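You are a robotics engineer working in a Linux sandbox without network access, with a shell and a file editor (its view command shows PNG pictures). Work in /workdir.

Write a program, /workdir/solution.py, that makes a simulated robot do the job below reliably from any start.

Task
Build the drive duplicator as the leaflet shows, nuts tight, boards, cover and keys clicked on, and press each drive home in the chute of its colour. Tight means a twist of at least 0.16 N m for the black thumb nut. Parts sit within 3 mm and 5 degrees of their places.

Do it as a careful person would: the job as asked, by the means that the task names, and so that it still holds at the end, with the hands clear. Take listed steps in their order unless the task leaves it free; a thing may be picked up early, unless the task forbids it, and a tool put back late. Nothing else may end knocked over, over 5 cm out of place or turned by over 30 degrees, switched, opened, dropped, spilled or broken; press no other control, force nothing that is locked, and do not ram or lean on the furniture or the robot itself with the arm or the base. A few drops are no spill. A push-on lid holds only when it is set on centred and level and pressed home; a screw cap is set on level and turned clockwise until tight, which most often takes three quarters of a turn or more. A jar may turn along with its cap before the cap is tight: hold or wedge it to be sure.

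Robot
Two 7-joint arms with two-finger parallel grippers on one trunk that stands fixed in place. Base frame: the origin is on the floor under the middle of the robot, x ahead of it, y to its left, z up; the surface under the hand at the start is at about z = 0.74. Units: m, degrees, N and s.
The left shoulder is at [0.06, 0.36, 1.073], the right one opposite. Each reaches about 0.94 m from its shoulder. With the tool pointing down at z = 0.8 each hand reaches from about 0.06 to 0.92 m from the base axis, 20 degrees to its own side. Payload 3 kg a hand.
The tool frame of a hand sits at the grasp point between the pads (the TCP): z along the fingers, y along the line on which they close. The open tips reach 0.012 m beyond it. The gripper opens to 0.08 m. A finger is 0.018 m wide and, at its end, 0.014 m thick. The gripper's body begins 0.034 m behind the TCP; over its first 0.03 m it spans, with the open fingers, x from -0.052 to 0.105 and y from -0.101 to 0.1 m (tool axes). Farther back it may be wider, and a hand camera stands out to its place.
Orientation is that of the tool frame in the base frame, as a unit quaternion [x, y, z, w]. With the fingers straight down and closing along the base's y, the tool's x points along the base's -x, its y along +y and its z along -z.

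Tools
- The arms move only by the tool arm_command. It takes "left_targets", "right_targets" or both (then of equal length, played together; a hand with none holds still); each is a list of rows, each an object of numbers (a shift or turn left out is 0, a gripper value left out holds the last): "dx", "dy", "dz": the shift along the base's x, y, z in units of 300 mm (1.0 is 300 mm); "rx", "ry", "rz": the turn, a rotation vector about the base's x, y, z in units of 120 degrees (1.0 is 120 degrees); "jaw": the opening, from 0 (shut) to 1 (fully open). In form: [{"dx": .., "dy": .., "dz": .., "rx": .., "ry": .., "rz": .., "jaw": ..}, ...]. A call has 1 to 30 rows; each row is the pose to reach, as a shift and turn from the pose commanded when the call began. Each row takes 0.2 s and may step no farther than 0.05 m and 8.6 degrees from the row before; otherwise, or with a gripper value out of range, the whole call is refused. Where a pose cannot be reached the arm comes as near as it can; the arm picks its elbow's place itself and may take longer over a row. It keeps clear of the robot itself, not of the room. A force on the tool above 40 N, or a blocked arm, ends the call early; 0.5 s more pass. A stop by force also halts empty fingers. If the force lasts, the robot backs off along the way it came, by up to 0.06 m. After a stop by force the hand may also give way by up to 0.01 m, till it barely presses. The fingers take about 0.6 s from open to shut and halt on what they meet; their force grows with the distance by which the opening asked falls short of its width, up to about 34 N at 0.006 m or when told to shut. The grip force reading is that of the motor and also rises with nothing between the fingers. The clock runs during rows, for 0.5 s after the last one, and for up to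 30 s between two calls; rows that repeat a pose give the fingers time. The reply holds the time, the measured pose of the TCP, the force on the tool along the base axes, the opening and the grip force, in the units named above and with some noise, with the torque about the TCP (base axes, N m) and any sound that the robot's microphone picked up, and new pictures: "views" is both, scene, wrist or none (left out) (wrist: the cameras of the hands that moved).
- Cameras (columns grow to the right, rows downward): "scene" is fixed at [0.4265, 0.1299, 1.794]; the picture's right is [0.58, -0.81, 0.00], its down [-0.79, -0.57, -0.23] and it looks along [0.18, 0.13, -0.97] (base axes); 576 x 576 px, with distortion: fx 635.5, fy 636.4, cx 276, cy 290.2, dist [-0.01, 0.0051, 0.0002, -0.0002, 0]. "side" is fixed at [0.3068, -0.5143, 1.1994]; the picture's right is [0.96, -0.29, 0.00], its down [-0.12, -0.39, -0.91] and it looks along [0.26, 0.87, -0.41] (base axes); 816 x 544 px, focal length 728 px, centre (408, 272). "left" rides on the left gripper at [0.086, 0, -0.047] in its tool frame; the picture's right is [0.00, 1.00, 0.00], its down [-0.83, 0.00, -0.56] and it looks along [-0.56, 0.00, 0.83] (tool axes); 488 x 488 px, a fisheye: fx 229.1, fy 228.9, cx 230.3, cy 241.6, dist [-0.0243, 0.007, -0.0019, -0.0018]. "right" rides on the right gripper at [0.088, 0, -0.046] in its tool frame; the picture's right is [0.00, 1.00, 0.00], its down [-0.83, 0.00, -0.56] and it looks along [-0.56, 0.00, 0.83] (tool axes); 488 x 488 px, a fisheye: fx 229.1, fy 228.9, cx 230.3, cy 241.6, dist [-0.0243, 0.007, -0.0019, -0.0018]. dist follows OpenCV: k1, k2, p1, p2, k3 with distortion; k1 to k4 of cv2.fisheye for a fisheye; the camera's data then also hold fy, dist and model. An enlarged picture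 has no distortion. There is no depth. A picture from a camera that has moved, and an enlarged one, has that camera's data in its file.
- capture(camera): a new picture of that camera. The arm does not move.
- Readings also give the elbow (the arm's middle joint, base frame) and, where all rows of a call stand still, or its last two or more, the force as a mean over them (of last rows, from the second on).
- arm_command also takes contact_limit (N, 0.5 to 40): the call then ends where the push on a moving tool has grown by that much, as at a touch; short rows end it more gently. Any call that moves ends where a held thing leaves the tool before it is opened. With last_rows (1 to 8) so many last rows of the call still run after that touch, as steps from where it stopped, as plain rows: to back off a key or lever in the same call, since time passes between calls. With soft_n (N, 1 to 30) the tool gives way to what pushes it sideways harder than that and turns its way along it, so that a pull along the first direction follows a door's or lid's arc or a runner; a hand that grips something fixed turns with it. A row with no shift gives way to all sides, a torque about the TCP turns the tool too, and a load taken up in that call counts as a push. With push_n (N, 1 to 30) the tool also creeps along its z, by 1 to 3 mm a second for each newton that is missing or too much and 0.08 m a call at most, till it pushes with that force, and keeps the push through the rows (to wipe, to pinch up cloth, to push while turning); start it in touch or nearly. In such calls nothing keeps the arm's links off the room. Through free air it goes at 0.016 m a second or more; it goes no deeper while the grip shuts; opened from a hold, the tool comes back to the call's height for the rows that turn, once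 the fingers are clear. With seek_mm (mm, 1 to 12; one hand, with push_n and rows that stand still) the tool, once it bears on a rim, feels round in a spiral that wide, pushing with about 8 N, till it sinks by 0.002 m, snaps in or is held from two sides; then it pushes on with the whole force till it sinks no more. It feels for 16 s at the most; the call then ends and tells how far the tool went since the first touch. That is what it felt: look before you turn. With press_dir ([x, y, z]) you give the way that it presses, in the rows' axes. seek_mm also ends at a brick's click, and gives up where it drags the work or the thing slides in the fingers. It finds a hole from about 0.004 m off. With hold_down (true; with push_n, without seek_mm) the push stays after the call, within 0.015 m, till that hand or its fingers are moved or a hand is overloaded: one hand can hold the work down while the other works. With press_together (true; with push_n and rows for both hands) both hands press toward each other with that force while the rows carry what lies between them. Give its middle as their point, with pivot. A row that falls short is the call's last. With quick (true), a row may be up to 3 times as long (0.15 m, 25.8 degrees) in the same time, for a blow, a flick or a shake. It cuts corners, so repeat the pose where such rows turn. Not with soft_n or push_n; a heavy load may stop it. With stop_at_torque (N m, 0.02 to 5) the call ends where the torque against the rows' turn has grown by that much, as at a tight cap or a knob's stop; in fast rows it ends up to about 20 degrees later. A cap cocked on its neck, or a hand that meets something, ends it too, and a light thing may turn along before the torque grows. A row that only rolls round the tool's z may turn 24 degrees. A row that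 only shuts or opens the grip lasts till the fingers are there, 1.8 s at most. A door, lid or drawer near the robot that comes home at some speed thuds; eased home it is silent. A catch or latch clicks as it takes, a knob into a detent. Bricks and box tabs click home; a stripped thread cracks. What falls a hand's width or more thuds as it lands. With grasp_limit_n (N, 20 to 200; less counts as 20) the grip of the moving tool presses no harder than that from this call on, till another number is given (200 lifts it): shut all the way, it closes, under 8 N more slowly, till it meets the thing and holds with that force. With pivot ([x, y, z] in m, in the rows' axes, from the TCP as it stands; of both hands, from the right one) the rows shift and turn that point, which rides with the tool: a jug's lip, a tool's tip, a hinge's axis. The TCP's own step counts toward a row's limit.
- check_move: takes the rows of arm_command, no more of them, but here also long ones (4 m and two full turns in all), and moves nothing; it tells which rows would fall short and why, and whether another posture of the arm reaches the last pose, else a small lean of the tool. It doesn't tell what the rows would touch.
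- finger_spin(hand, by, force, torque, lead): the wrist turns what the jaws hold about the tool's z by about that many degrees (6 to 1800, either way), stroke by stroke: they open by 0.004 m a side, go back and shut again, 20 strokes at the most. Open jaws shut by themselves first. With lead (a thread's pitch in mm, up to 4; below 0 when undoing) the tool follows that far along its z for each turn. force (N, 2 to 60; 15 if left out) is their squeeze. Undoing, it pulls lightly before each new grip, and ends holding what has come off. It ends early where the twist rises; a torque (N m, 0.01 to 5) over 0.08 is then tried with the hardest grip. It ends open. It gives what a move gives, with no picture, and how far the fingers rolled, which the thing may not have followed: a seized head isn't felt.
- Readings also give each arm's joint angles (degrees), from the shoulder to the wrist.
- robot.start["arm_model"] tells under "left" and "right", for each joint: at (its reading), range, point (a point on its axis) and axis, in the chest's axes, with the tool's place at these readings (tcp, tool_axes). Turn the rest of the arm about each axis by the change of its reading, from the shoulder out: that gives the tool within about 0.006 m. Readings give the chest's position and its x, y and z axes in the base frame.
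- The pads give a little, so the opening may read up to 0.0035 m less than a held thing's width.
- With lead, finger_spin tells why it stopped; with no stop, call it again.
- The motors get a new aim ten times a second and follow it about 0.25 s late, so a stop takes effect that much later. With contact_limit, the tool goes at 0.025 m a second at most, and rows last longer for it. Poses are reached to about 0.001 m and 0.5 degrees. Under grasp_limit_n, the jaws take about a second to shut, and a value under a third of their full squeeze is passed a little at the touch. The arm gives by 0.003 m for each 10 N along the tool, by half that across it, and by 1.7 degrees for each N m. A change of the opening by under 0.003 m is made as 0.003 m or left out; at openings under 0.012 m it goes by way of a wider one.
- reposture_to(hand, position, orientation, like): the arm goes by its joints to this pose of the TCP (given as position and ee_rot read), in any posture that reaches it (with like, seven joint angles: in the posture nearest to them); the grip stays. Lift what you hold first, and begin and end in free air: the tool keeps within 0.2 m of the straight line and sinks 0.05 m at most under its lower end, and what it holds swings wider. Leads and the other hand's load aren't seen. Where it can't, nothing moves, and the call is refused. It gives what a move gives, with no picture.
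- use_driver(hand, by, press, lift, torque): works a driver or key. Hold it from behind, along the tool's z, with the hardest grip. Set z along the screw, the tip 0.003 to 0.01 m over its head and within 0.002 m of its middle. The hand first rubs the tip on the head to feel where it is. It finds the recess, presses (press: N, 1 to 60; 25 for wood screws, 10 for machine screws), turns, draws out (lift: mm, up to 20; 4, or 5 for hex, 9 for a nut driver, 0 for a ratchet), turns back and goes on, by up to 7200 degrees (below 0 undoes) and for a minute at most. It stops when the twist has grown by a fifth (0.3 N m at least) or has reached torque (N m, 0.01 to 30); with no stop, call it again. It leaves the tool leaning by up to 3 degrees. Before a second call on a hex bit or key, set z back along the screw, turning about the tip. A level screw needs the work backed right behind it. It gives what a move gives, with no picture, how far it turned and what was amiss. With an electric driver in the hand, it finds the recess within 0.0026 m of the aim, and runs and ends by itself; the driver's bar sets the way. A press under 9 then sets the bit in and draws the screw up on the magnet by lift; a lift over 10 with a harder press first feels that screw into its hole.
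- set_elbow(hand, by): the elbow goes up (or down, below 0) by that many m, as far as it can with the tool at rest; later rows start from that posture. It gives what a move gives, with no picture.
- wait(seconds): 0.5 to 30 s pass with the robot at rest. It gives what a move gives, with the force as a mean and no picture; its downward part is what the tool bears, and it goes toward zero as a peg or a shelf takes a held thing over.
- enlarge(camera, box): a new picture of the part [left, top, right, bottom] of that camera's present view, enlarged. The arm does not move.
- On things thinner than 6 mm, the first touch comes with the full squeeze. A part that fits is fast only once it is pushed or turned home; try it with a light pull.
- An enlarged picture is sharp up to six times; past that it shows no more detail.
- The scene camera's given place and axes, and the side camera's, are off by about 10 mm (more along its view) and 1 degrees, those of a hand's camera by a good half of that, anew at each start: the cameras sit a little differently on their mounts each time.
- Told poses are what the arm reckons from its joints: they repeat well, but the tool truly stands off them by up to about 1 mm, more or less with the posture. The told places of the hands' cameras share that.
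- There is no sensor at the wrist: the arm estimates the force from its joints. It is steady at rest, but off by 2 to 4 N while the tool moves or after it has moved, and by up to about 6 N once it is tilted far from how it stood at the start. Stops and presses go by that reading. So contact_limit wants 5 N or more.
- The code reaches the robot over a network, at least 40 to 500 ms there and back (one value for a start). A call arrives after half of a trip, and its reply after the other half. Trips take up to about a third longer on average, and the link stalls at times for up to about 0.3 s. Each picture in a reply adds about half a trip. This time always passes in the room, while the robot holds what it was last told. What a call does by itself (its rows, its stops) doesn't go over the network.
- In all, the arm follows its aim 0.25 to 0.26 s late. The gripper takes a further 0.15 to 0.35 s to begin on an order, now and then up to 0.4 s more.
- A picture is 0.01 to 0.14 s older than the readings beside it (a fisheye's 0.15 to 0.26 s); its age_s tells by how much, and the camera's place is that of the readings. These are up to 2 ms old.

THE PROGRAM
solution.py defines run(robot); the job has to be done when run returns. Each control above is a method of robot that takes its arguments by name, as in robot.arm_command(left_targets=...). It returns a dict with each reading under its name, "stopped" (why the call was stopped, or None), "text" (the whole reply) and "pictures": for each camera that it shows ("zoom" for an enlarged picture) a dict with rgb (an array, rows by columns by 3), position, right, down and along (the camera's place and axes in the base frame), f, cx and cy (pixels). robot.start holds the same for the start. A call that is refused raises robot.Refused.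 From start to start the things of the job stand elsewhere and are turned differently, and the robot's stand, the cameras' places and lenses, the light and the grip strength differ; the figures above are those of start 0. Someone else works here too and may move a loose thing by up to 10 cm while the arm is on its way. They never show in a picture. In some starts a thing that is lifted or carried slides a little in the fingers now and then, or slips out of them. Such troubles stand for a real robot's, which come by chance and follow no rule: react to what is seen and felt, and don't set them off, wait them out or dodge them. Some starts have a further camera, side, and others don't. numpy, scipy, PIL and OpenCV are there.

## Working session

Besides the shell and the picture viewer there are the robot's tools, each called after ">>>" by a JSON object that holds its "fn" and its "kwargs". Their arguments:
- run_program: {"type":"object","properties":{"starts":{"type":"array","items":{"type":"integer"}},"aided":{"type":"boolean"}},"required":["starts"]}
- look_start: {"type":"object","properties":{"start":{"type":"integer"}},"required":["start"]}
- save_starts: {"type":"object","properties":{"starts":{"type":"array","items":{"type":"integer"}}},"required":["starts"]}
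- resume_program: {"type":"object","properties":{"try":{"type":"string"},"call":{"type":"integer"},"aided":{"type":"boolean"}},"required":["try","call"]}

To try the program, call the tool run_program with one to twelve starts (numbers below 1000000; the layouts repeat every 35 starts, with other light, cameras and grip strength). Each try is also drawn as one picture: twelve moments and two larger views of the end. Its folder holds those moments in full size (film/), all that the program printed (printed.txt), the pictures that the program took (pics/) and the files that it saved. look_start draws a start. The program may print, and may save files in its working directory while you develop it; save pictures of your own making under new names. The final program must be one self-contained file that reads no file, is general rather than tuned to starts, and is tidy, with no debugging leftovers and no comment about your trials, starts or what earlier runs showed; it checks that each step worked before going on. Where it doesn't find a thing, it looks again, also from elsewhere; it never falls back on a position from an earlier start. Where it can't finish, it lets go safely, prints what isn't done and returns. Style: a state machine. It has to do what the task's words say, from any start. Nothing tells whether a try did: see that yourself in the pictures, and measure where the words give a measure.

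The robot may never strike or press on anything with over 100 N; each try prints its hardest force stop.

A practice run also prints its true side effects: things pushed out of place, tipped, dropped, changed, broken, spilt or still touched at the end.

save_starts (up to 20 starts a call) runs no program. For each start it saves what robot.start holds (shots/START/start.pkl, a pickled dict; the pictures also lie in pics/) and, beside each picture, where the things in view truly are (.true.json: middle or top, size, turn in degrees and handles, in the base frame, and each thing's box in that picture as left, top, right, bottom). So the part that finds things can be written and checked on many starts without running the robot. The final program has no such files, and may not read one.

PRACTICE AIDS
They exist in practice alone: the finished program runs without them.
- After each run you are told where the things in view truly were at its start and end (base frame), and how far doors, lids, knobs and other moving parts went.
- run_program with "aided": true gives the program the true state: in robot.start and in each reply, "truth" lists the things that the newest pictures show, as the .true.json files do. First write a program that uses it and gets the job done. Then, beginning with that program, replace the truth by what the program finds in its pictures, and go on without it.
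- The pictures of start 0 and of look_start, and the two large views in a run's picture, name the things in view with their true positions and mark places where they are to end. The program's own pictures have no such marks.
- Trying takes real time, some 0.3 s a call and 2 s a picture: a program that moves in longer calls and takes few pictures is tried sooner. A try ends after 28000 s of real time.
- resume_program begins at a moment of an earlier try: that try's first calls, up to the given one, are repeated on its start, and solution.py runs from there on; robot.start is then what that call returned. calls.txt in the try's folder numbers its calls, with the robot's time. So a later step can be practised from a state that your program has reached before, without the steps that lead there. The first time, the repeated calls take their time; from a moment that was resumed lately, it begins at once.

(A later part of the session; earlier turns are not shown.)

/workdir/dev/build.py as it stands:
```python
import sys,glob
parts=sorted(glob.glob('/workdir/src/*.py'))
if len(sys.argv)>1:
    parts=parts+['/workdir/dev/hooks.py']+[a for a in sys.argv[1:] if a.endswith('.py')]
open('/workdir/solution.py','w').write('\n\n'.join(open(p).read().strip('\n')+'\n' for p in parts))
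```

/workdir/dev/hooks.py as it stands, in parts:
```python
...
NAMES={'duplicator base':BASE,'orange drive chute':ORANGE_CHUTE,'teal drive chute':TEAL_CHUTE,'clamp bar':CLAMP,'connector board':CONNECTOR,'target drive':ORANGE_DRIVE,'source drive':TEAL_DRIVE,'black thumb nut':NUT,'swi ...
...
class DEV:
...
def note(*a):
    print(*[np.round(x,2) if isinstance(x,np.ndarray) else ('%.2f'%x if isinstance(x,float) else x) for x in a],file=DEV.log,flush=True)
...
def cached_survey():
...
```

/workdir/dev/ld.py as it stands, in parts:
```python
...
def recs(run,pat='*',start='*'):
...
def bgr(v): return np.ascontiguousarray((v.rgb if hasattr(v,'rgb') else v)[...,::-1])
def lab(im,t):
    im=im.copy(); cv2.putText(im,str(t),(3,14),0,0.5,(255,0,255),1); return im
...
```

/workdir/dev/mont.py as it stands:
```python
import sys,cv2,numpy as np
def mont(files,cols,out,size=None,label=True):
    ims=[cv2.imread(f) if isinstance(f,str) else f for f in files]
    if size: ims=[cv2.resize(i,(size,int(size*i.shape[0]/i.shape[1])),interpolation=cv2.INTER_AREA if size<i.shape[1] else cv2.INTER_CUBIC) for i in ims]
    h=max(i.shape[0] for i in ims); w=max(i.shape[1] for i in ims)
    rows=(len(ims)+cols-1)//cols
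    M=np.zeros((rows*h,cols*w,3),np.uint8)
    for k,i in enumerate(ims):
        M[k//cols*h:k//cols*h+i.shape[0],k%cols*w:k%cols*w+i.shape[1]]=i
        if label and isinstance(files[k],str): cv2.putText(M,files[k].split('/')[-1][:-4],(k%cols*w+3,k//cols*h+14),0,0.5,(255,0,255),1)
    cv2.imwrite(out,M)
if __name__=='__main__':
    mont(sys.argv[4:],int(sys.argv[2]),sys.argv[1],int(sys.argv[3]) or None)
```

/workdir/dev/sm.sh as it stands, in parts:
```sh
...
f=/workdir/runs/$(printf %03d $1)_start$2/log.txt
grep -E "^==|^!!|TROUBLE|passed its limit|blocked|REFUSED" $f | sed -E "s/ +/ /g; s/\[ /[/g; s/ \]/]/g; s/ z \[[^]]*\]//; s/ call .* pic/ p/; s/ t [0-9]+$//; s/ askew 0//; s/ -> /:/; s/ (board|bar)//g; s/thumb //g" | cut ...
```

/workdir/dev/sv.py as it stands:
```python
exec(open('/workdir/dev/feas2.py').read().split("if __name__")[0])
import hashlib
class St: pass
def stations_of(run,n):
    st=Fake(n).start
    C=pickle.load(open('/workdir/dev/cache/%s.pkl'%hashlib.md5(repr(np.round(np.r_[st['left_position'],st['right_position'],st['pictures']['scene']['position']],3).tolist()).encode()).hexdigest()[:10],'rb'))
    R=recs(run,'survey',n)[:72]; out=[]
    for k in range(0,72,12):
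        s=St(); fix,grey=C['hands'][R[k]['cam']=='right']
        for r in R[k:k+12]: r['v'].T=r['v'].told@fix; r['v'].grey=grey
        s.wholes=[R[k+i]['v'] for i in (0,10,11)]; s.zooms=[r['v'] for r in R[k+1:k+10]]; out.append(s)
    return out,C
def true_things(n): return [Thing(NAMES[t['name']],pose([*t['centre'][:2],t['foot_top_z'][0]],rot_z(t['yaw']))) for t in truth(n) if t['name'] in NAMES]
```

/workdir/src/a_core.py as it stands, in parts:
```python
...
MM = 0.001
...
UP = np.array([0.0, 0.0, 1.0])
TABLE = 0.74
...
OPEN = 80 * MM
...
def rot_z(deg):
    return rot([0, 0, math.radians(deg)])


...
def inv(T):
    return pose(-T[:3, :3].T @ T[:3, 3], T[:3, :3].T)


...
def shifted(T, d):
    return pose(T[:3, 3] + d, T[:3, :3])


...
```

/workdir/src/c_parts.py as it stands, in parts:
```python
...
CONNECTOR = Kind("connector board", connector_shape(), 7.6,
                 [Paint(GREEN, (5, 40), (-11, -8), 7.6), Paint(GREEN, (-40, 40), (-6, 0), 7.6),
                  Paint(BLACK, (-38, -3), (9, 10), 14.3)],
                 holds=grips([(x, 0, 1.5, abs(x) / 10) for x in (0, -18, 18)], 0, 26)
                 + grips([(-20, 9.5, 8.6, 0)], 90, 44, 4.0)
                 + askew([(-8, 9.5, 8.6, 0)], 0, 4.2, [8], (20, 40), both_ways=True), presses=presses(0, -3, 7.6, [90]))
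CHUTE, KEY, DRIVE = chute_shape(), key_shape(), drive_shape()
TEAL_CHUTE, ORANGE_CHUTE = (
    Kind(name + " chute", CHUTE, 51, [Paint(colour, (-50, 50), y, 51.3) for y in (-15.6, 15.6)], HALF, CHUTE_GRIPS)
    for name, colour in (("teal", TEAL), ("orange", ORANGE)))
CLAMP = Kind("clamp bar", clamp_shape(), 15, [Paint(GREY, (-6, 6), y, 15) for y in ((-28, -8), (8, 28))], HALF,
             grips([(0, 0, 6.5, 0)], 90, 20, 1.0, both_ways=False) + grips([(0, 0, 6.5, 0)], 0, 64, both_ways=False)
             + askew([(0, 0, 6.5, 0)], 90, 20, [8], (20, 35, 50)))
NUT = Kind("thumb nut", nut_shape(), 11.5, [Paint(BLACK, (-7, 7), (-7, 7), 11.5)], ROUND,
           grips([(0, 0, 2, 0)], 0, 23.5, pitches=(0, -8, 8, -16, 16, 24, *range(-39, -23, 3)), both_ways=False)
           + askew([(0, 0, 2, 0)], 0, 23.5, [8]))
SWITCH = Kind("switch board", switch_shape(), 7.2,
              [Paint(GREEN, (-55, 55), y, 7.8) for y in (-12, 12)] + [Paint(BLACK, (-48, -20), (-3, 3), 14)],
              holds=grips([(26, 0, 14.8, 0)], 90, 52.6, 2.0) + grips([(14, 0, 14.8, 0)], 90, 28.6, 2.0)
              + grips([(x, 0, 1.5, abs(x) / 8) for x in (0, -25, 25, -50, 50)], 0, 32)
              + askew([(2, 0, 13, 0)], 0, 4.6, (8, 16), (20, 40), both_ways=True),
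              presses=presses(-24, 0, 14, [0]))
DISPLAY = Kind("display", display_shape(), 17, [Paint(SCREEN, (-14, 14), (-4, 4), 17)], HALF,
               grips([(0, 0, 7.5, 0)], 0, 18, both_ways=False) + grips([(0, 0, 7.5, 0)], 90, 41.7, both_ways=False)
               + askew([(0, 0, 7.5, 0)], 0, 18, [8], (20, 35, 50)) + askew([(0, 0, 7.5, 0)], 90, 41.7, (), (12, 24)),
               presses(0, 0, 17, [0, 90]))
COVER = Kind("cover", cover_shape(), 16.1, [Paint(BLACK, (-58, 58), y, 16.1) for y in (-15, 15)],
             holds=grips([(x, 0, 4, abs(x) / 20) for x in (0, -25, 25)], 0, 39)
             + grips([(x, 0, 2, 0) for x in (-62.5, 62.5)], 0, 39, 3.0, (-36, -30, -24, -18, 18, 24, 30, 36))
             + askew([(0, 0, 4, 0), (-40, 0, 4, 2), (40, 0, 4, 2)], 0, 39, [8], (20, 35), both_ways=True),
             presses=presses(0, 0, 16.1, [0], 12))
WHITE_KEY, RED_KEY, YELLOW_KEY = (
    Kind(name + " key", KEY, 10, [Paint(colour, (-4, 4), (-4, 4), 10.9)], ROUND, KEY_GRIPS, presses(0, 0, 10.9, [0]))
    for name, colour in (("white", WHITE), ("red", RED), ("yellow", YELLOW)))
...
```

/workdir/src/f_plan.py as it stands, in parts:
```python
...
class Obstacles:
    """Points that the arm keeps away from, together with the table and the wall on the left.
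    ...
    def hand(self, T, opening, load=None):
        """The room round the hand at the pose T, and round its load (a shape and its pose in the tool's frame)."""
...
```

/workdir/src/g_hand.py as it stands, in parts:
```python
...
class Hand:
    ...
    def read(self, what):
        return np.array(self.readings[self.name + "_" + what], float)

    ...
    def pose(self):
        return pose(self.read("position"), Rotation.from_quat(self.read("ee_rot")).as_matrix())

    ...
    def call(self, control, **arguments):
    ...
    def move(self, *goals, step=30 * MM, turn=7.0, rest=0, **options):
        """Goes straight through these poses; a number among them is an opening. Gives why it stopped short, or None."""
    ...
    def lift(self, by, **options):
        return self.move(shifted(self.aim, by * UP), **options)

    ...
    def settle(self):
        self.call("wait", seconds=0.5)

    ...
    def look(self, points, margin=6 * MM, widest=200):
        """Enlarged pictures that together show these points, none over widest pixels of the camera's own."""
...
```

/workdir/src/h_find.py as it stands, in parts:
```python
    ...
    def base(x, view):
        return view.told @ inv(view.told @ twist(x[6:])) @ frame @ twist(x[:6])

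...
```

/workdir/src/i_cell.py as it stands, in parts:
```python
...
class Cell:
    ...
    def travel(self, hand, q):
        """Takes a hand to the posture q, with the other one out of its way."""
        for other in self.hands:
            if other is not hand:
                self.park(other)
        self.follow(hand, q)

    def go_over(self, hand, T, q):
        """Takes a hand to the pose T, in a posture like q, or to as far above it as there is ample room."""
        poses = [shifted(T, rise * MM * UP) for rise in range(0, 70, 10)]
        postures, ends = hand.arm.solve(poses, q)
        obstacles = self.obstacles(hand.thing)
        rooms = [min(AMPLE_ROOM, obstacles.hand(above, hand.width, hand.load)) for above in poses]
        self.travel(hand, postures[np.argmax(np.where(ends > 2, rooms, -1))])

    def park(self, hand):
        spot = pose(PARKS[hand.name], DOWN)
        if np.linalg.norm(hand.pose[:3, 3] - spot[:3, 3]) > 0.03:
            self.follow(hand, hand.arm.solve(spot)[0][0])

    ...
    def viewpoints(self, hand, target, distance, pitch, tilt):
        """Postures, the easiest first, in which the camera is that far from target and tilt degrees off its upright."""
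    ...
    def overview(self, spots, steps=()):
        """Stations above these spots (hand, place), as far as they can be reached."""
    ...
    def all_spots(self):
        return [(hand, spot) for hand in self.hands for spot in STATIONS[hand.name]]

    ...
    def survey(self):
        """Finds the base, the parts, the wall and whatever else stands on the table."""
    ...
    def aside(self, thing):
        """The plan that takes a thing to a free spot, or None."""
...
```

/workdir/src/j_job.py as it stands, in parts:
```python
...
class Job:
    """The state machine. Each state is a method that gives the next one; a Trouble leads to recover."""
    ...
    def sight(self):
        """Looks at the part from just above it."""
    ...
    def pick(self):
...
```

View /workdir/v/a.png

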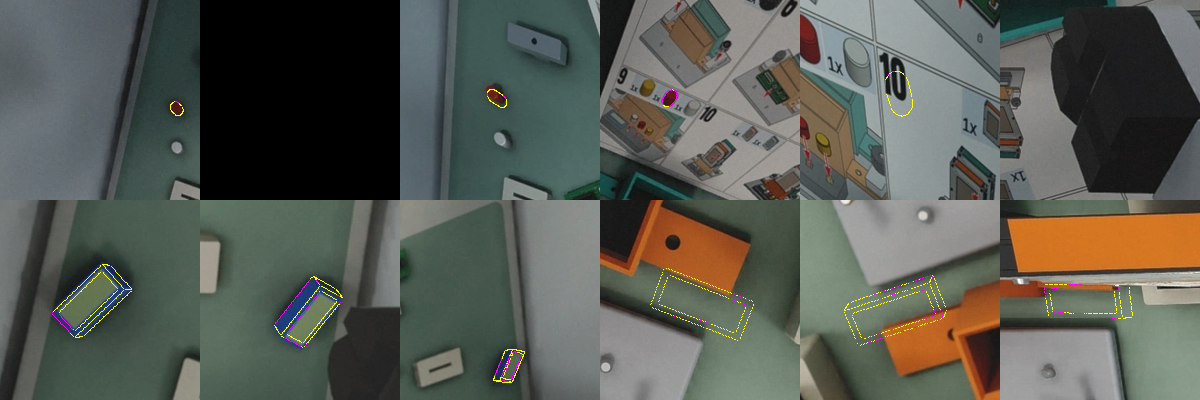

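```bash
cd /workdir
cat src/b_shape.py src/d_fit.py
```

```text
# ---------------------------------------------------------------- shapes

def rectangle(x0, x1, y0, y1):
    return np.array([(x0, y0), (x1, y0), (x1, y1), (x0, y1)], float)


def circle(x, y, r, n):
    a = np.arange(n) * 2 * np.pi / n
    return np.stack([x + r * np.cos(a), y + r * np.sin(a)], -1)


class Solid:
    """An upright convex prism, given in mm."""

    def __init__(self, outline, z0, z1):
        outline = np.asarray(outline, float) * MM
        d = unit(np.roll(outline, -1, 0) - outline)
        n = np.stack([d[:, 1], -d[:, 0], 0 * d[:, 0]], -1)
        self.normals = np.vstack([n, UP, -UP])
        self.offsets = np.r_[np.sum(n[:, :2] * outline, 1), z1 * MM, -z0 * MM]
        self.corners = np.array([(*p, z * MM) for z in (z0, z1) for p in outline])

    def moved(self, T):
        other = copy.copy(self)
        other.normals, other.corners = self.normals @ T[:3, :3].T, apply(T, self.corners)
        other.offsets = self.offsets + other.normals @ T[:3, 3]
        return other

    def skin(self):
        """Points on the top and down the corners, close enough that no finger passes between them."""
        foot, top = np.split(self.corners, 2)
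        lines = [(p, q, 3 * MM) for p, q in zip(top, np.roll(top, -1, 0))]
        lines += [(p, q, 8 * MM) for p, q in zip(top, foot)][::max(1, len(top) // 4)]
        points = [np.linspace(p, q, math.ceil(np.linalg.norm(q - p) / gap), endpoint=False) for p, q, gap in lines]
        x, y = (np.arange(top[:, i].min() + 5 * MM, top[:, i].max(), 9 * MM) for i in (0, 1))
        grid = np.stack([*np.meshgrid(x, y), np.full((len(y), len(x)), top[0, 2])], -1).reshape(-1, 3)
        return np.vstack(points + [grid[self.distance(grid) < 0.1 * MM]])

    def distance(self, points):
        """A lower bound of the distance of these points, negative inside."""
        d = points @ self.normals.T - self.offsets
        side, height = d[:, :-2].max(1), d[:, -2:].max(1)
        return np.where((side > 0) & (height > 0), np.hypot(side, height), np.maximum(side, height))


class Shape:
    """The solids of a thing and the edges by which it is seen, given in mm and kept in m."""

    def __init__(self, pitch=1.0):
        self.solids, self.rows, self.pitch = [], [], pitch

    def edge(self, p, q, a, b, radius=0.0, weight=1.0):
        """The edge p-q between faces with the normals a and b. A rounded one is given by its axis."""
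        p, q = np.array(p, float), np.array(q, float)
        n = max(1, round(np.linalg.norm(q - p) / self.pitch))
        for s in (np.arange(n) + 0.5) / n:
            self.rows.append([*(p + s * (q - p)) * MM, *unit(q - p), *a, *b, radius * MM, weight])

    def rim(self, outline, z, face=1, wall=1, trim=0.6, radius=0.0, weight=1.0):
        """The edges round a level face that looks up (1) or down (-1); wall is -1 round a hole."""
        for p, q in zip(outline, np.roll(outline, -1, 0)):
            d = unit(q - p)
            n = wall * np.array([d[1], -d[0], 0])
            inward = -radius * (n + face * UP)
            self.edge(np.r_[p + trim * d, z] + inward, np.r_[q - trim * d, z] + inward, face * UP, n,
                      radius, weight)

    def ring(self, x, y, r, z, face=1, wall=1, radius=0.0, weight=1.0):
        n = max(12, round(2 * np.pi * r / self.pitch))
        for c, s in circle(0, 0, 1, n):
            out = wall * np.array([c, s, 0])
            p = np.array([x + r * c, y + r * s, z]) - radius * (out + face * UP)
            self.rows.append([*p * MM, -s, c, 0, *(face * UP), *out, radius * MM, weight])

    def uprights(self, outline, z0, z1, radius=0.0, weight=1.0):
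        d = unit(np.roll(outline, -1, 0) - outline)
        n = np.stack([d[:, 1], -d[:, 0], 0 * d[:, 0]], -1)
        for p, a, b in zip(outline, np.roll(n, 1, 0), n):
            p = p - radius * (a + b)[:2]
            self.edge((*p, z0 + 0.5), (*p, z1 - 0.5), a, b, radius, weight)

    def box(self, x0, x1, y0, y1, z0, z1, top=1.0, sides=1.0, foot=0.0, corner=0.0):
        outline = rectangle(x0, x1, y0, y1)
        cut = 0.55 * corner + 0.01
        self.solids.append(Solid([(x0 + cut, y0), (x1 - cut, y0), (x1, y0 + cut), (x1, y1 - cut), (x1 - cut, y1),
                                  (x0 + cut, y1), (x0, y1 - cut), (x0, y0 + cut)] if corner else outline, z0, z1))
        if top:
            self.rim(outline, z1, trim=corner + 0.6, weight=top)
        if foot:
            self.rim(outline, z0, face=-1, trim=corner + 0.6, weight=foot)
        if sides:
            self.uprights(outline, z0, z1, corner, sides)

    def cylinder(self, x, y, r, z0, z1, top=1.0, sides=1.0, foot=0.0):
        self.solids.append(Solid(circle(x, y, r, 12), z0, z1))
        if top:
            self.ring(x, y, r, z1, weight=top)
        if foot:
            self.ring(x, y, r, z0, face=-1, weight=foot)
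        if sides:
            self.uprights(rectangle(x - r, x + r, y - r, y + r), z0, z1, r, sides)

    def add(self, other, T, weight=1.0):
        """Takes in another shape that stands at the pose T."""
        self.solids += [solid.moved(T) for solid in other.solids]
        turned = [v @ T[:3, :3].T for v in (other.along, other.a, other.b)]
        if weight:
            self.rows += list(np.column_stack([apply(T, other.point), *turned, other.radius, weight * other.weight]))

    def done(self):
        rows = np.array(self.rows).reshape(-1, 14)
        self.point, self.along, self.a, self.b = (rows[:, i:i + 3] for i in (0, 3, 6, 9))
        self.radius, self.weight = rows[:, 12], rows[:, 13]
        faces = np.arange(max(len(s.offsets) for s in self.solids))
        self.normals = np.array([s.normals.take(faces, 0, mode="clip") for s in self.solids])
        self.offsets = np.array([s.offsets.take(faces, mode="clip") for s in self.solids])
        self.centres = np.array([s.corners.mean(0) for s in self.solids])
        self.radii = np.array([np.linalg.norm(s.corners - s.corners.mean(0), axis=1).max() for s in self.solids])
        corners = np.vstack([s.corners for s in self.solids])
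        self.low, self.high = corners.min(0), corners.max(0)
        self.middle = (self.low + self.high) / 2
        self.corners = np.array([(x, y, z) for x in (self.low[0], self.high[0])
                                 for y in (self.low[1], self.high[1]) for z in (self.low[2], self.high[2])])
        return self

    def skin(self):
        return np.vstack([solid.skin() for solid in self.solids])

    def hides(self, points, eye, grow):
        """Which of these points lie behind the solids, grown by grow, as seen from eye."""
        sight = unit(eye - points)
        ahead = np.maximum(sight @ self.centres.T - np.sum(sight * points, 1, keepdims=True), 0)
        i, j = np.nonzero(cdist(points, self.centres, "sqeuclidean") - ahead ** 2 < (self.radii + 2 * grow) ** 2)
        normals = self.normals[j]
        room = self.offsets[j] + grow - np.einsum("kfc,kc->kf", normals, points[i])
        rate = np.einsum("kfc,kc->kf", normals, eye - points[i])
        t = room / np.where(np.abs(rate) < 1e-12, 1e-12, rate)
        enter, leave = np.where(rate < 0, t, 0).max(1), np.where(rate >= 0, t, 1).min(1)
        hidden = np.zeros(len(points), bool)
        hidden[i[np.maximum(enter, 0) < np.minimum(leave, 1)]] = True
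        return hidden

    def facing(self, eye):
        """Which edge points face eye (in the shape's frame), and where they are as seen from there."""
        sight = eye - self.point
        sight -= self.along * np.sum(sight * self.along, 1, keepdims=True)
        far = np.linalg.norm(sight, axis=1, keepdims=True) + 1e-9
        sight /= far
        fa, fb = np.sum(sight * self.a, 1), np.sum(sight * self.b, 1)
        out = np.cross(self.along, sight)
        out *= np.sign(np.sum(out * (self.a + self.b), 1, keepdims=True))
        seen = np.where(self.radius > 0, fa * fb < 0, np.maximum(fa, fb) > 0.08)
        return seen, self.point + self.radius[:, None] * unit(out + sight * self.radius[:, None] / far)

    def visible(self, eye):
        """The numbers and places of the edge points that are seen from eye."""
        seen, points = self.facing(eye)
        index = np.flatnonzero(seen)
        index = index[~self.hides(points[index], eye, -0.2 * MM)]
        return index, points[index]
# ---------------------------------------------------------------- fitting a shape to the edges in pictures

def tones(rgb):
    """Brightness and two colour channels in which a step counts alike in light and in shade."""
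    return cv2.transform(np.log(rgb.astype(np.float32) + 14), TONES)


def total(image):
    return cv2.transform(image, np.ones((1, image.shape[2]), np.float32))


def sample(image, uv):
    flat = np.ascontiguousarray(uv, np.float32).reshape(-1, uv.shape[-2] if uv.ndim > 2 else 1, 2)
    parts = [cv2.remap(image, flat[i:i + 30000], None, cv2.INTER_LINEAR, borderMode=cv2.BORDER_REPLICATE)
             for i in range(0, len(flat), 30000)]
    return np.concatenate(parts).reshape(uv.shape[:-1] + image.shape[2:])


@functools.lru_cache(maxsize=14)
def smoothed(view, sigma):
    return tones(cv2.GaussianBlur(view.rgb.astype(np.float32), (0, 0), sigma))


def directions(image, faint):
    """The direction of the edge in each pixel, as cosine and sine of twice its angle, short where it is faint."""
    gx, gy = (cv2.Sobel(image, cv2.CV_32F, *order, scale=1 / 8) for order in ((1, 0), (0, 1)))
    a, b = total(gx * gx - gy * gy), 2 * total(gx * gy)
    length = cv2.magnitude(a, b) + np.float32(faint ** 2)
    return cv2.merge([a / length, b / length])


@functools.lru_cache(maxsize=8)
def edge_directions(view, sigma):
    return directions(smoothed(view, sigma), 0.03 / sigma)


class Outline:
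    """The edge points of a shape at the pose T that one view shows, less those behind other things."""

    def __init__(self, view, shape, T, screens=(), most=420):
        eye = view.T[:3, 3]
        index, points = shape.visible(apply(inv(T), eye))
        world = apply(T, points)
        uv = view.project(world)
        step = view.project(world + 0.2 * MM * shape.along[index] @ T[:3, :3].T) - uv
        scale = view.f[0] * MM / np.linalg.norm(world - eye, axis=1)
        keep = view.inside(uv, 4) & (np.linalg.norm(step, axis=1) > 0.05 * scale)
        keep &= (world - eye) @ view.T[:3, 2] > 0
        for other, at, grow in list(screens) + view.screens:
            back = inv(at)
            keep[keep] = ~other.hides(apply(back, world[keep]), apply(back, eye), grow)
        keep = np.flatnonzero(keep)
        if len(keep) > most:
            keep = keep[np.linspace(0, len(keep) - 1, most).astype(int)]
        self.view, self.index, self.points, self.uv = view, index[keep], points[keep], uv[keep]
        self.weight = shape.weight[self.index]
        self.along = unit(step[keep])
        self.normal = self.along[:, ::-1] * [1, -1]
        self.scale = float(np.median(scale[keep])) if len(keep) else 1.0

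    def steps(self, reach):
        """The strength of the picture's steps across each edge point, up to reach pixels to either side."""
        gap = max(0.5, reach / 14)
        image = smoothed(self.view, 0.7 if gap < 1 else 1.4)
        offsets = np.arange(-math.ceil(reach / gap) - 2, math.ceil(reach / gap) + 3) * gap
        line = self.uv[:, None] + offsets[:, None] * self.normal[:, None]
        wide = np.clip(0.3 * self.scale, 1.0, 2.0)
        profile = sum(sample(image, line + k * wide * self.along[:, None]) for k in (-1, 0, 1)) / 3
        return offsets[2:-2], np.linalg.norm(profile[:, 3:-1] + 0.5 * profile[:, 4:]
                                             - profile[:, 1:-3] - 0.5 * profile[:, :-4], axis=2) / (2 * gap)

    def match(self, reach):
        """Finds the step nearest to each edge point; a point without one gets no trust."""
        offsets, strength = self.steps(reach)
        floor = 1.5 * np.percentile(strength, 30) + 0.004
        peak = np.zeros(strength.shape, bool)
        peak[:, 1:-1] = (strength[:, 1:-1] >= strength[:, :-2]) & (strength[:, 1:-1] > strength[:, 2:])
        clear = np.maximum(strength - floor, 0)
        merit = peak * clear / (clear + 0.05) * np.exp(-1.2 * (offsets / reach) ** 2)
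        k = np.clip(merit.argmax(1), 1, len(offsets) - 2)
        n = np.arange(len(k))
        before, at, after = strength[n, k - 1], strength[n, k], strength[n, k + 1]
        fine = np.clip(0.5 * (before - after) / np.minimum(before - 2 * at + after, -1e-9), -0.5, 0.5)
        self.reach, self.offset = reach, offsets[k] + fine * (offsets[1] - offsets[0])
        self.found = self.uv + self.offset[:, None] * self.normal
        self.trust = (merit[n, k] > 0) * clear[n, k] / (clear[n, k] + 0.012)
        return self

    def misses(self, T):
        return np.sum((self.view.project(apply(T, self.points)) - self.found) * self.normal, 1)

    def support(self):
        """The share of the edge points that have a step in the picture right on them."""
        near = np.abs(self.offset) < 0.7 + 0.25 * self.scale
        return float(np.sum(self.weight * near * np.minimum(1, 2 * self.trust))), float(np.sum(self.weight))


def twist(x):
    """The pose for a shift in mm and a turn in degrees."""
    return pose(np.asarray(x[:3]) * MM, rot(np.radians(x[3:6])))


def untwist(T):
    return np.r_[T[:3, 3] / MM, np.degrees(rotvec(T))]


def adjust(sights, x, spread, reaches, screens=()):
    """Changes the numbers x until in each sight (view, shape, placing) the shape lies on the view's edges.

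    placing(x, view) gives the shape's pose, spread how far each number may be from nought, and reaches how
    far (mm) each round looks for an edge. Gives the numbers and the share of the edges that were found."""
    stiff = np.diag(1 / np.asarray(spread, float) ** 2)
    for reach in tuple(reaches) + (None,):
        outlines = [(Outline(view, shape, placing(x, view), screens), placing) for view, shape, placing in sights]
        outlines = [(o.match(max(2.0, (reach or 0.5) * o.scale)), placing) for o, placing in outlines
                    if len(o.index) >= 8]
        if not outlines:
            return x, 0.0
        for _ in range(3 if reach else 0):
            normal, pull = stiff.copy(), stiff @ x
            for o, placing in outlines:
                r = o.misses(placing(x, o.view))
                J = np.stack([o.misses(placing(x + 0.02 * e, o.view)) - r for e in np.eye(len(x))], 1) / 0.02
                w = o.weight * o.trust / (1 + (r / (0.3 * o.reach)) ** 2) ** 2
                w *= min(1.0, 24 / len(r)) / (0.25 ** 2 + (0.06 * o.scale) ** 2)
                normal += J.T @ (J * w[:, None])
                pull += J.T @ (w * r)
            x = x - np.linalg.solve(normal, pull)
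    found, sought = np.sum([o.support() for o, _ in outlines], 0)
    return x, found / sought


def fit(views, shape, T, spread, reaches=(2.0, 1.0, 0.5, 0.4), screens=(), prior=None):
    """The shape's pose, sought from T on, and its share of edges found.

    spread tells how far it may be from prior, in mm and degrees along the shape's own axes."""
    pivot, back = pose(shape.middle), pose(-shape.middle)
    frame = (T if prior is None else prior) @ pivot
    sights = [(view, shape, lambda x, _: frame @ twist(x) @ back) for view in views]
    x, support = adjust(sights, untwist(inv(frame) @ T @ pivot), spread, reaches, screens)
    return frame @ twist(x) @ back, support


def lattice(axes, reach, step):
    """Shifts of up to reach mm along two axes."""
    n = np.arange(-round(reach / step), round(reach / step) + 1) * step * MM
    return np.stack(np.meshgrid(n, n), -1).reshape(-1, 2) @ np.asarray(axes, float)


def sweep(views, shape, poses, shifts, screens=(), count=3):
    """Tries each pose at each shift, and gives the few at which the pictures' edges run most like the shape's."""
    found = []
    for T in poses:
        score, weight = np.zeros(len(shifts)), 1e-6
        for view in views:
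            o = Outline(view, shape, T, screens, 200)
            if len(o.index) < 8:
                continue
            sigma = 0.7 if o.scale < 2 else 1.4 if o.scale < 5 else 2.8
            world = apply(T, o.points)
            slope = np.stack([view.project(world + 2 * MM * e) - o.uv for e in np.eye(3)], 1) / (2 * MM)
            edges = sample(edge_directions(view, sigma), o.uv[:, None] + shifts @ slope)
            x, y = o.normal.T
            score += np.einsum("nkc,nc->k", edges, np.stack([x * x - y * y, 2 * x * y], 1) * o.weight[:, None])
            weight += o.weight.sum()
        found.append((score.max() / weight, shifted(T, shifts[score.argmax()])))
    return [T for _, T in sorted(found, key=lambda f: -f[0])[:count]]


def best_fit(views, shape, poses, spread, reaches=(1.5, 1.0, 0.5, 0.4), screens=()):
    return max((fit(views, shape, T, spread, reaches, screens) for T in poses), key=lambda found: found[1])
```

```bash
cd /workdir && cat > dev/e12.py <<'E'
cached_survey()
def sync(cell,hand):
    r=hand.call('capture',camera='scene'); seen=r['truth']; out={}
    for th in cell.things:
        c=[t for t in seen if NAMES.get(t['name']) is th.kind]
        others=[o for o in cell.things if o.kind is th.kind and o is not th]
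        c=[t for t in c if not any(np.linalg.norm(np.subtract(t['centre'][:2],o.T[:2,3]))<0.008 for o in others)]
        if c:
            t=min(c,key=lambda t:np.linalg.norm(np.subtract(t['centre'][:2],th.T[:2,3]))); out[th]=t
            if th.kind.shape is not DRIVE: th.T=pose([*t['centre'][:2],TABLE],rot_z(t['yaw']))
    return out
def close_views(cell,th,t):
    c=np.array(t['centre']); hand=cell.hands[0 if c[1]>-0.05 else 1]; r=np.linalg.norm(th.kind.shape.corners[:,:2],axis=1).max()
    P=cell.viewpoints(hand,c,0.17+r,0,35)
    for q in P[:1]+P[len(P)//2:][:1]:
        cell.travel(hand,q); hand.move(40*MM); hand.settle(); DEV.tag='close'
        hand.look(c+r*np.array([(1,1,0),(1,-1,0),(-1,1,0),(-1,-1,0)])*0.8,8*MM)
    DEV.tag='over'; note('   over pics from',DEV.n); cell.overview([(hand,c[:2]+(0.02,0.02))])
def run(robot):
    job=Job(robot); cell=job.cell; cell.survey(); rng=np.random.default_rng(int(abs(cell.base.T[0,3])*1e5))
    order=[t for k in (DISPLAY,WHITE_KEY,RED_KEY,NUT,CLAMP,COVER,CONNECTOR,SWITCH,ORANGE_CHUTE) for t in cell.things if t.kind is k]
    for th in order:
        for rep in range(3):
            try:
                plan=cell.aside(th)
                if not plan: note('@@ no plan',th.kind.name); break
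                job.plan,job.seat,job.hand,job.thing=plan,None,plan.hand,th; hand=plan.hand
                job.sight(); job.pick(); DEV.tag='drop'
                h=rng.uniform(45,110); a=rng.uniform(0,360); d=rot_z(a)@[0.04,0,0]
                over=shifted(plan.goal@inv(hand.hold),h*MM*UP)
                cell.go_over(hand,shifted(over,-1.2*d),plan.last); hand.move(shifted(over,-1.2*d))
                hand.thing=None; th.T=plan.goal
                hand.move(hand.width+5*MM,shifted(over,d+0.02*UP),step=rng.uniform(8,25)*MM)
                hand.call('wait',seconds=2); hand.lift(0.08); hand.move(40*MM)
                t=sync(cell,hand).get(th)
                if t is None:
                    cell.park(hand); t=sync(cell,hand).get(th)
                if t is None: note('@@ lost',th.kind.name); cell.things.remove(th); break
                note('@@',th.kind.name,'h %.0f'%h,'tilt',t['tilt'],'centre',t['centre'],'yaw',t['yaw'],'z',t['foot_top_z'],'went %.0f'%(1e3*np.linalg.norm(np.subtract(t['centre'][:2],plan.goal[:2,3]))),'pic',DEV.n)
                if t['tilt']>3 or t['foot_top_z'][0]>TABLE+0.003:
                    close_views(cell,th,t); break
            except Trouble as e:
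                note('@@ trouble',th.kind.name,e); hand.thing=None; hand.move(OPEN); hand.lift(0.05); sync(cell,hand)
    DEV.tag='over'; note('   last survey from',DEV.n); cell.overview(cell.all_spots())
E
python3 dev/build.py dev/e12.py
```

```text
(no output)
```

>>> {"fn": "run_program", "kwargs": {"starts": [1,6,13,22], "aided": true}}

```text
start 1: the program ran to its end; ended at 563 s after 366 calls; force stops 0; side effects: none; picture: runs/024_start1/film.png
truly, at the start (base frame, m): duplicator base middle [0.68, 0.134, 0.759], turned -92.0 degrees; orange drive chute middle [0.81, 0.105, 0.766], turned -92.0 degrees; teal drive chute middle [0.868, 0.083, 0.766], turned -89.0 degrees; clamp bar middle [0.775, 0.327, 0.747], turned 164.0 degrees; clamp bar middle [0.824, 0.479, 0.747], turned -25.0 degrees; connector board middle [0.518, -0.105, 0.747], turned 140.0 degrees; target drive middle [0.809, -0.122, 0.817], turned -73.0 degrees; connector board middle [0.524, 0.032, 0.747], turned -107.0 degrees; source drive middle [0.858, -0.107, 0.817], turned -73.0 degrees; black thumb nut middle [0.719, -0.058, 0.746], turned -22.0 degrees; black thumb nut middle [0.814, -0.241, 0.746], turned 39.0 degrees; switch board middle [0.535, 0.313, 0.751], turned -155.0 degrees; display module middle [0.64, 0.418, 0.748], turned -58.0 degrees; switch cover middle [0.527, 0.185, 0.748], turned -90.0 degrees; white key cap middle [0.821, 0.375, 0.746], turned 112.0 degrees; red key cap middle [0.704, 0.338, 0.746], turned -166.0 degrees
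truly, at the end (base frame, m):

start 6: the program ran to its end; ended at 1019 s after 664 calls; force stops 0; side effects: none; picture: runs/024_start6/film.png
truly, at the start (base frame, m): duplicator base middle [0.591, 0.118, 0.759], turned -95.0 degrees; orange drive chute middle [0.727, 0.111, 0.766], turned -83.0 degrees; teal drive chute middle [0.81, 0.119, 0.766], turned -79.0 degrees; clamp bar middle [0.814, 0.363, 0.747], turned -174.0 degrees; clamp bar middle [0.705, 0.265, 0.747], turned -75.0 degrees; connector board middle [0.564, -0.118, 0.747], turned 61.0 degrees; target drive middle [0.742, -0.098, 0.817], turned -94.0 degrees; connector board middle [0.439, 0.091, 0.747], turned -44.0 degrees; source drive middle [0.793, -0.102, 0.817], turned -94.0 degrees; black thumb nut middle [0.461, 0.017, 0.746], turned -126.0 degrees; black thumb nut middle [0.664, -0.144, 0.746], turned 114.0 degrees; switch board middle [0.385, 0.37, 0.751], turned -1.0 degrees; display module middle [0.745, 0.325, 0.748], turned -94.0 degrees; switch cover middle [0.572, 0.325, 0.748], turned 93.0 degrees; white key cap middle [0.638, -0.074, 0.746], turned 5.0 degrees; red key cap middle [0.416, 0.254, 0.746], turned -48.0 degrees
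truly, at the end (base frame, m): duplicator base middle [0.591, 0.118, 0.759], turned -95.0 degrees; orange drive chute middle [0.511, 0.431, 0.757], turned -82.0 degrees; teal drive chute middle [0.81, 0.119, 0.766], turned -79.0 degrees; clamp bar middle [0.494, -0.018, 0.747], turned -1.0 degrees; clamp bar middle [0.578, -0.018, 0.75], turned 164.0 degrees; connector board middle [0.587, 0.31, 0.747], turned 45.0 degrees; target drive middle [0.742, -0.098, 0.817], turned -94.0 degrees; connector board middle [0.423, 0.075, 0.747], turned -137.0 degrees; source drive middle [0.793, -0.102, 0.817], turned -94.0 degrees; black thumb nut middle [0.443, 0.034, 0.746], turned 17.0 degrees; black thumb nut middle [0.417, 0.19, 0.746], turned -166.0 degrees; switch board middle [0.349, 0.331, 0.751], turned -135.0 degrees; display module middle [0.475, 0.229, 0.747], turned 120.0 degrees; switch cover middle [0.444, -0.151, 0.748], turned 135.0 degrees; white key cap middle [0.435, 0.2, 0.746], turned 12.0 degrees; red key cap middle [0.374, 0.013, 0.747], turned -4.0 degrees

start 13: the program ran to its end; ended at 995 s after 659 calls; force stops 0; side effects: none; picture: runs/024_start13/film.png
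truly, at the start (base frame, m): duplicator base middle [0.63, 0.149, 0.759], turned -87.0 degrees; orange drive chute middle [0.763, 0.108, 0.766], turned -92.0 degrees; teal drive chute middle [0.824, 0.151, 0.766], turned -89.0 degrees; clamp bar middle [0.775, 0.366, 0.747], turned -15.0 degrees; clamp bar middle [0.654, 0.549, 0.747], turned 49.0 degrees; connector board middle [0.443, 0.004, 0.747], turned -8.0 degrees; target drive middle [0.722, -0.132, 0.817], turned -73.0 degrees; connector board middle [0.607, -0.12, 0.747], turned 18.0 degrees; source drive middle [0.772, -0.117, 0.817], turned -73.0 degrees; black thumb nut middle [0.526, -0.026, 0.746], turned -148.0 degrees; black thumb nut middle [0.515, 0.183, 0.746], turned 148.0 degrees; switch board middle [0.497, 0.406, 0.751], turned -114.0 degrees; display module middle [0.72, 0.338, 0.748], turned -83.0 degrees; switch cover middle [0.605, 0.418, 0.748], turned -78.0 degrees; white key cap middle [0.45, 0.243, 0.746], turned -99.0 degrees; red key cap middle [0.446, 0.168, 0.746], turned 160.0 degrees
truly, at the end (base frame, m): duplicator base middle [0.63, 0.149, 0.759], turned -87.0 degrees; orange drive chute middle [0.412, 0.418, 0.766], turned 0.0 degrees; teal drive chute middle [0.824, 0.151, 0.766], turned -89.0 degrees; clamp bar middle [0.463, 0.189, 0.75], turned -94.0 degrees; clamp bar middle [0.416, 0.319, 0.747], turned -103.0 degrees; connector board middle [0.388, 0.048, 0.747], turned 0.0 degrees; target drive middle [0.722, -0.132, 0.817], turned -73.0 degrees; connector board middle [0.588, -0.005, 0.745], turned -3.0 degrees; source drive middle [0.772, -0.117, 0.817], turned -73.0 degrees; black thumb nut middle [0.441, 0.171, 0.746], turned 52.0 degrees; black thumb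 nut middle [0.412, 0.198, 0.746], turned 165.0 degrees; switch board middle [0.565, 0.387, 0.751], turned -155.0 degrees; display module middle [0.531, 0.123, 0.747], turned 180.0 degrees; switch cover middle [0.401, -0.163, 0.748], turned 0.0 degrees; white key cap middle [0.455, 0.068, 0.746], turned 75.0 degrees; red key cap middle [0.471, 0.12, 0.746], turned 165.0 degrees

start 22: the program ran to its end; ended at 975 s after 629 calls; force stops 0; side effects: none; picture: runs/024_start22/film.png
truly, at the start (base frame, m): duplicator base middle [0.444, 0.168, 0.759], turned -173.0 degrees; orange drive chute middle [0.75, 0.15, 0.766], turned -82.0 degrees; teal drive chute middle [0.83, 0.166, 0.766], turned -92.0 degrees; clamp bar middle [0.602, 0.229, 0.747], turned -16.0 degrees; clamp bar middle [0.749, 0.333, 0.747], turned -119.0 degrees; connector board middle [0.499, -0.044, 0.747], turned 78.0 degrees; target drive middle [0.762, -0.029, 0.817], turned -102.0 degrees; connector board middle [0.677, 0.17, 0.747], turned 79.0 degrees; source drive middle [0.813, -0.04, 0.817], turned -102.0 degrees; black thumb nut middle [0.595, 0.088, 0.746], turned -21.0 degrees; black thumb nut middle [0.615, 0.032, 0.746], turned 15.0 degrees; switch board middle [0.413, 0.444, 0.751], turned 18.0 degrees; display module middle [0.759, 0.472, 0.748], turned 1.0 degrees; switch cover middle [0.557, 0.409, 0.748], turned 52.0 degrees; white key cap middle [0.653, 0.304, 0.746], turned -152.0 degrees; red key cap middle [0.416, 0.308, 0.746], turned -8.0 degrees
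truly, at the end (base frame, m): duplicator base middle [0.444, 0.168, 0.759], turned -173.0 degrees; orange drive chute middle [0.461, 0.418, 0.766], turned 30.0 degrees; teal drive chute middle [0.83, 0.166, 0.766], turned -92.0 degrees; clamp bar middle [0.642, 0.08, 0.747], turned 0.0 degrees; clamp bar middle [0.429, 0.266, 0.75], turned 68.0 degrees; connector board middle [0.512, -0.047, 0.747], turned -134.0 degrees; target drive middle [0.762, -0.029, 0.817], turned -102.0 degrees; connector board middle [0.718, 0.217, 0.747], turned 34.0 degrees; source drive middle [0.813, -0.04, 0.817], turned -102.0 degrees; black thumb nut middle [0.632, -0.045, 0.746], turned 75.0 degrees; black thumb nut middle [0.583, 0.054, 0.746], turned -105.0 degrees; switch board middle [0.486, 0.335, 0.751], turned -142.0 degrees; display module middle [0.485, -0.12, 0.749], turned 56.0 degrees; switch cover middle [0.36, -0.206, 0.748], turned -179.0 degrees; white key cap middle [0.406, 0.011, 0.746], turned 105.0 degrees; red key cap middle [0.461, -0.077, 0.747], turned -158.0 degrees
```

```bash
cd /workdir; for s in 1 6 13 22; do echo "-- $s"; grep -E '^@@|over pics|last survey' runs/024_start$s/log.txt | sed -E 's/centre \[[^]]*\] //; s/ z \[/ [/; s/ (board|bar)//; s/thumb //' | cut -c1-150; done
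```

```text
-- 1
@@ lost display
@@ lost white key
@@ lost red key
@@ lost nut
@@ lost nut
@@ clamp h 107 tilt 180 yaw -153.00 [0.74, 0.755] went 93 pic 6
   over pics from 8
@@ clamp h 53 tilt 0 yaw 60.00 [0.74, 0.755] went 48 pic 19
@@ trouble clamp the fingers met something on their way down to the clamp bar
@@ trouble clamp the fingers met something on their way down to the clamp bar
@@ lost cover
@@ lost connector
@@ trouble connector the fingers met something on their way down to the connector board
@@ trouble connector the fingers met something on their way down to the connector board
@@ trouble connector the fingers met something on their way down to the connector board
@@ lost switch
@@ lost orange chute
   last survey from 29
-- 6
@@ display h 109 tilt 0 yaw 60.00 [0.74, 0.757] went 50 pic 1
@@ display h 84 tilt 38 yaw 120.00 [0.735, 0.76] went 52 pic 2
   over pics from 4
@@ white key h 60 tilt 0 yaw 15.00 [0.74, 0.751] went 51 pic 15
@@ trouble white key the white key is not where it was
@@ trouble white key the white key is not where it was
@@ red key h 65 tilt 0 yaw 105.00 [0.74, 0.751] went 48 pic 18
@@ red key h 88 tilt 90 yaw -4.00 [0.737, 0.758] went 29 pic 19
   over pics from 21
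@@ nut h 71 tilt 0 yaw 90.00 [0.74, 0.752] went 48 pic 32
@@ nut h 99 tilt 0 yaw -105.00 [0.74, 0.752] went 30 pic 33
@@ nut h 101 tilt 0 yaw -165.00 [0.74, 0.752] went 71 pic 34
@@ nut h 78 tilt 0 yaw 15.00 [0.74, 0.752] went 54 pic 35
@@ nut h 109 tilt 0 yaw -164.00 [0.74, 0.752] went 64 pic 36
@@ nut h 52 tilt 0 yaw 17.00 [0.74, 0.752] went 55 pic 37
@@ clamp h 71 tilt 0 yaw -1.00 [0.74, 0.755] went 49 pic 38
@@ clamp h 95 tilt 90 yaw 164.00 [0.74, 0.76] went 99 pic 39
   over pics from 41
@@ clamp h 81 tilt 0 yaw -180.00 [0.74, 0.755] went 48 pic 52
@@ clamp h 107 tilt 0 yaw -180.00 [0.74, 0.755] went 48 pic 53
@@ clamp h 87 tilt 0 yaw -1.00 [0.74, 0.755] went 49 pic 54
@@ cover h 96 tilt 0 yaw 117.00 [0.74, 0.756] went 30 pic 55
@@ cover h 76 tilt 0 yaw 132.00 [0.74, 0.756] went 49 pic 56
@@ cover h 91 tilt 0 yaw 135.00 [0.74, 0.756] went 44 pic 57
@@ connector h 63 tilt 0 yaw 44.00 [0.74, 0.755] went 50 pic 58
@@ connector h 50 tilt 0 yaw 47.00 [0.74, 0.755] went 50 pic 59
@@ connector h 62 tilt 0 yaw 45.00 [0.74, 0.755] went 46 pic 60
@@ connector h 67 tilt 0 yaw -147.00 [0.74, 0.755] went 43 pic 61
@@ connector h 75 tilt 0 yaw -153.00 [0.74, 0.755] went 45 pic 62
@@ connector h 80 tilt 0 yaw -137.00 [0.74, 0.755] went 48 pic 63
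@@ switch h 107 tilt 0 yaw 47.00 [0.74, 0.762] went 41 pic 64
@@ switch h 105 tilt 0 yaw 76.00 [0.74, 0.762] went 74 pic 65
@@ switch h 97 tilt 0 yaw -135.00 [0.74, 0.762] went 49 pic 66
@@ orange chute h 81 tilt 6 yaw 88.00 [0.74, 0.807] went 45 pic 68
@@ trouble orange chute no clear way was found for the left arm
@@ trouble orange chute the orange chute is not where it was
@@ orange chute h 91 tilt 90 yaw -82.00 [0.74, 0.775] went 12 pic 72
   over pics from 74
   last survey from 84
-- 13
@@ display h 86 tilt 0 yaw 29.00 [0.74, 0.757] went 36 pic 1
@@ display h 98 tilt 0 yaw -1.00 [0.74, 0.757] went 50 pic 2
@@ display h 58 tilt 38 yaw 180.00 [0.735, 0.76] went 40 pic 3
   over pics from 5
@@ white key h 90 tilt 0 yaw -105.00 [0.74, 0.751] went 48 pic 16
@@ white key h 100 tilt 0 yaw -96.00 [0.74, 0.751] went 45 pic 17
@@ white key h 109 tilt 0 yaw 75.00 [0.74, 0.751] went 51 pic 18
@@ red key h 59 tilt 0 yaw 165.00 [0.74, 0.751] went 48 pic 19
@@ red key h 82 tilt 0 yaw 165.00 [0.74, 0.751] went 47 pic 20
@@ red key h 52 tilt 0 yaw 165.00 [0.74, 0.751] went 47 pic 21
@@ nut h 90 tilt 0 yaw 165.00 [0.74, 0.752] went 64 pic 22
@@ nut h 46 tilt 0 yaw 166.00 [0.74, 0.752] went 48 pic 23
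@@ nut h 57 tilt 0 yaw 165.00 [0.74, 0.752] went 60 pic 24
@@ nut h 46 tilt 0 yaw 47.00 [0.74, 0.752] went 51 pic 25
@@ trouble nut the thumb nut is not where it was
@@ nut h 53 tilt 0 yaw 45.00 [0.74, 0.752] went 56 pic 27
@@ clamp h 52 tilt 0 yaw 61.00 [0.74, 0.755] went 49 pic 28
@@ clamp h 65 tilt 90 yaw -94.00 [0.74, 0.76] went 71 pic 29
   over pics from 31
@@ clamp h 67 tilt 180 yaw -103.00 [0.74, 0.755] went 51 pic 43
   over pics from 45
@@ cover h 46 tilt 0 yaw 1.00 [0.74, 0.756] went 48 pic 56
@@ cover h 82 tilt 0 yaw 0.00 [0.74, 0.756] went 49 pic 57
@@ cover h 64 tilt 0 yaw 0.00 [0.74, 0.756] went 48 pic 58
@@ connector h 60 tilt 0 yaw 41.00 [0.74, 0.755] went 45 pic 59
@@ connector h 107 tilt 162 yaw -3.00 [0.734, 0.755] went 55 pic 60
   over pics from 62
@@ connector h 59 tilt 0 yaw -12.00 [0.74, 0.755] went 46 pic 73
@@ connector h 75 tilt 0 yaw -4.00 [0.74, 0.755] went 50 pic 74
@@ connector h 104 tilt 0 yaw 0.00 [0.74, 0.755] went 48 pic 75
@@ switch h 83 tilt 0 yaw -136.00 [0.74, 0.762] went 50 pic 76
@@ switch h 62 tilt 0 yaw 48.00 [0.74, 0.762] went 55 pic 77
@@ switch h 89 tilt 0 yaw -155.00 [0.74, 0.762] went 28 pic 78
@@ orange chute h 69 tilt 0 yaw 4.00 [0.74, 0.792] went 48 pic 80
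@@ orange chute h 51 tilt 0 yaw 0.00 [0.74, 0.792] went 57 pic 82
@@ orange chute h 77 tilt 0 yaw 0.00 [0.74, 0.792] went 48 pic 84
   last survey from 84
-- 22
@@ display h 105 tilt 90 yaw -177.00 [0.748, 0.766] went 93 pic 1
   over pics from 3
@@ white key h 68 tilt 0 yaw -15.00 [0.74, 0.751] went 48 pic 14
@@ white key h 94 tilt 0 yaw -150.00 [0.74, 0.751] went 47 pic 15
@@ white key h 74 tilt 0 yaw 105.00 [0.74, 0.751] went 49 pic 16
@@ red key h 82 tilt 0 yaw 135.00 [0.74, 0.751] went 47 pic 17
@@ red key h 57 tilt 90 yaw -159.00 [0.738, 0.756] went 117 pic 18
   over pics from 20
@@ nut h 98 tilt 0 yaw 15.00 [0.74, 0.752] went 48 pic 31
@@ nut h 82 tilt 0 yaw 75.00 [0.74, 0.752] went 61 pic 32
@@ nut h 55 tilt 0 yaw -105.00 [0.74, 0.752] went 55 pic 33
@@ nut h 102 tilt 0 yaw 106.00 [0.74, 0.752] went 60 pic 34
@@ nut h 46 tilt 0 yaw 49.00 [0.74, 0.752] went 53 pic 35
@@ nut h 70 tilt 0 yaw 75.00 [0.74, 0.752] went 48 pic 36
@@ clamp h 106 tilt 90 yaw 68.00 [0.74, 0.76] went 54 pic 37
   over pics from 39
@@ clamp h 65 tilt 0 yaw 1.00 [0.74, 0.755] went 49 pic 50
@@ clamp h 77 tilt 0 yaw 1.00 [0.74, 0.755] went 48 pic 51
@@ clamp h 61 tilt 0 yaw 0.00 [0.74, 0.755] went 48 pic 52
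@@ cover h 85 tilt 0 yaw 172.00 [0.74, 0.756] went 45 pic 53
@@ cover h 109 tilt 0 yaw -180.00 [0.74, 0.756] went 47 pic 54
@@ cover h 103 tilt 0 yaw -179.00 [0.74, 0.756] went 49 pic 55
@@ connector h 74 tilt 0 yaw -177.00 [0.74, 0.755] went 49 pic 56
@@ connector h 81 tilt 0 yaw -180.00 [0.74, 0.755] went 43 pic 57
@@ connector h 96 tilt 0 yaw -134.00 [0.74, 0.755] went 48 pic 58
@@ connector h 62 tilt 0 yaw 78.00 [0.74, 0.755] went 46 pic 59
@@ connector h 107 tilt 79 yaw 12.00 [0.74, 0.826] went 71 pic 60
   over pics from 62
@@ switch h 87 tilt 0 yaw 0.00 [0.74, 0.762] went 48 pic 73
@@ switch h 67 tilt 0 yaw -22.00 [0.74, 0.762] went 40 pic 74
@@ switch h 98 tilt 0 yaw -142.00 [0.74, 0.762] went 46 pic 75
@@ orange chute h 97 tilt 0 yaw 28.00 [0.74, 0.792] went 52 pic 77
@@ orange chute h 69 tilt 0 yaw 0.00 [0.74, 0.792] went 44 pic 79
@@ orange chute h 55 tilt 0 yaw 30.00 [0.74, 0.792] went 50 pic 81
   last survey from 81
```

```bash
cd /workdir && python3 - <<'E'
exec(open('/workdir/dev/ld.py').read())
ims=[]
for s in (1,6,13,22):
    for r in recs(24,'close',s):
        ims.append(lab(cv2.resize(bgr(r['v']),(200,200),interpolation=cv2.INTER_AREA),f"{s}:{r['n']}"))
print(len(ims)); ims+=[ims[0]*0]*(-len(ims)%6)
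cv2.imwrite('v/a.png',np.vstack([np.hstack(ims[i:i+6]) for i in range(0,len(ims),6)]))
E
```

```text
26
```

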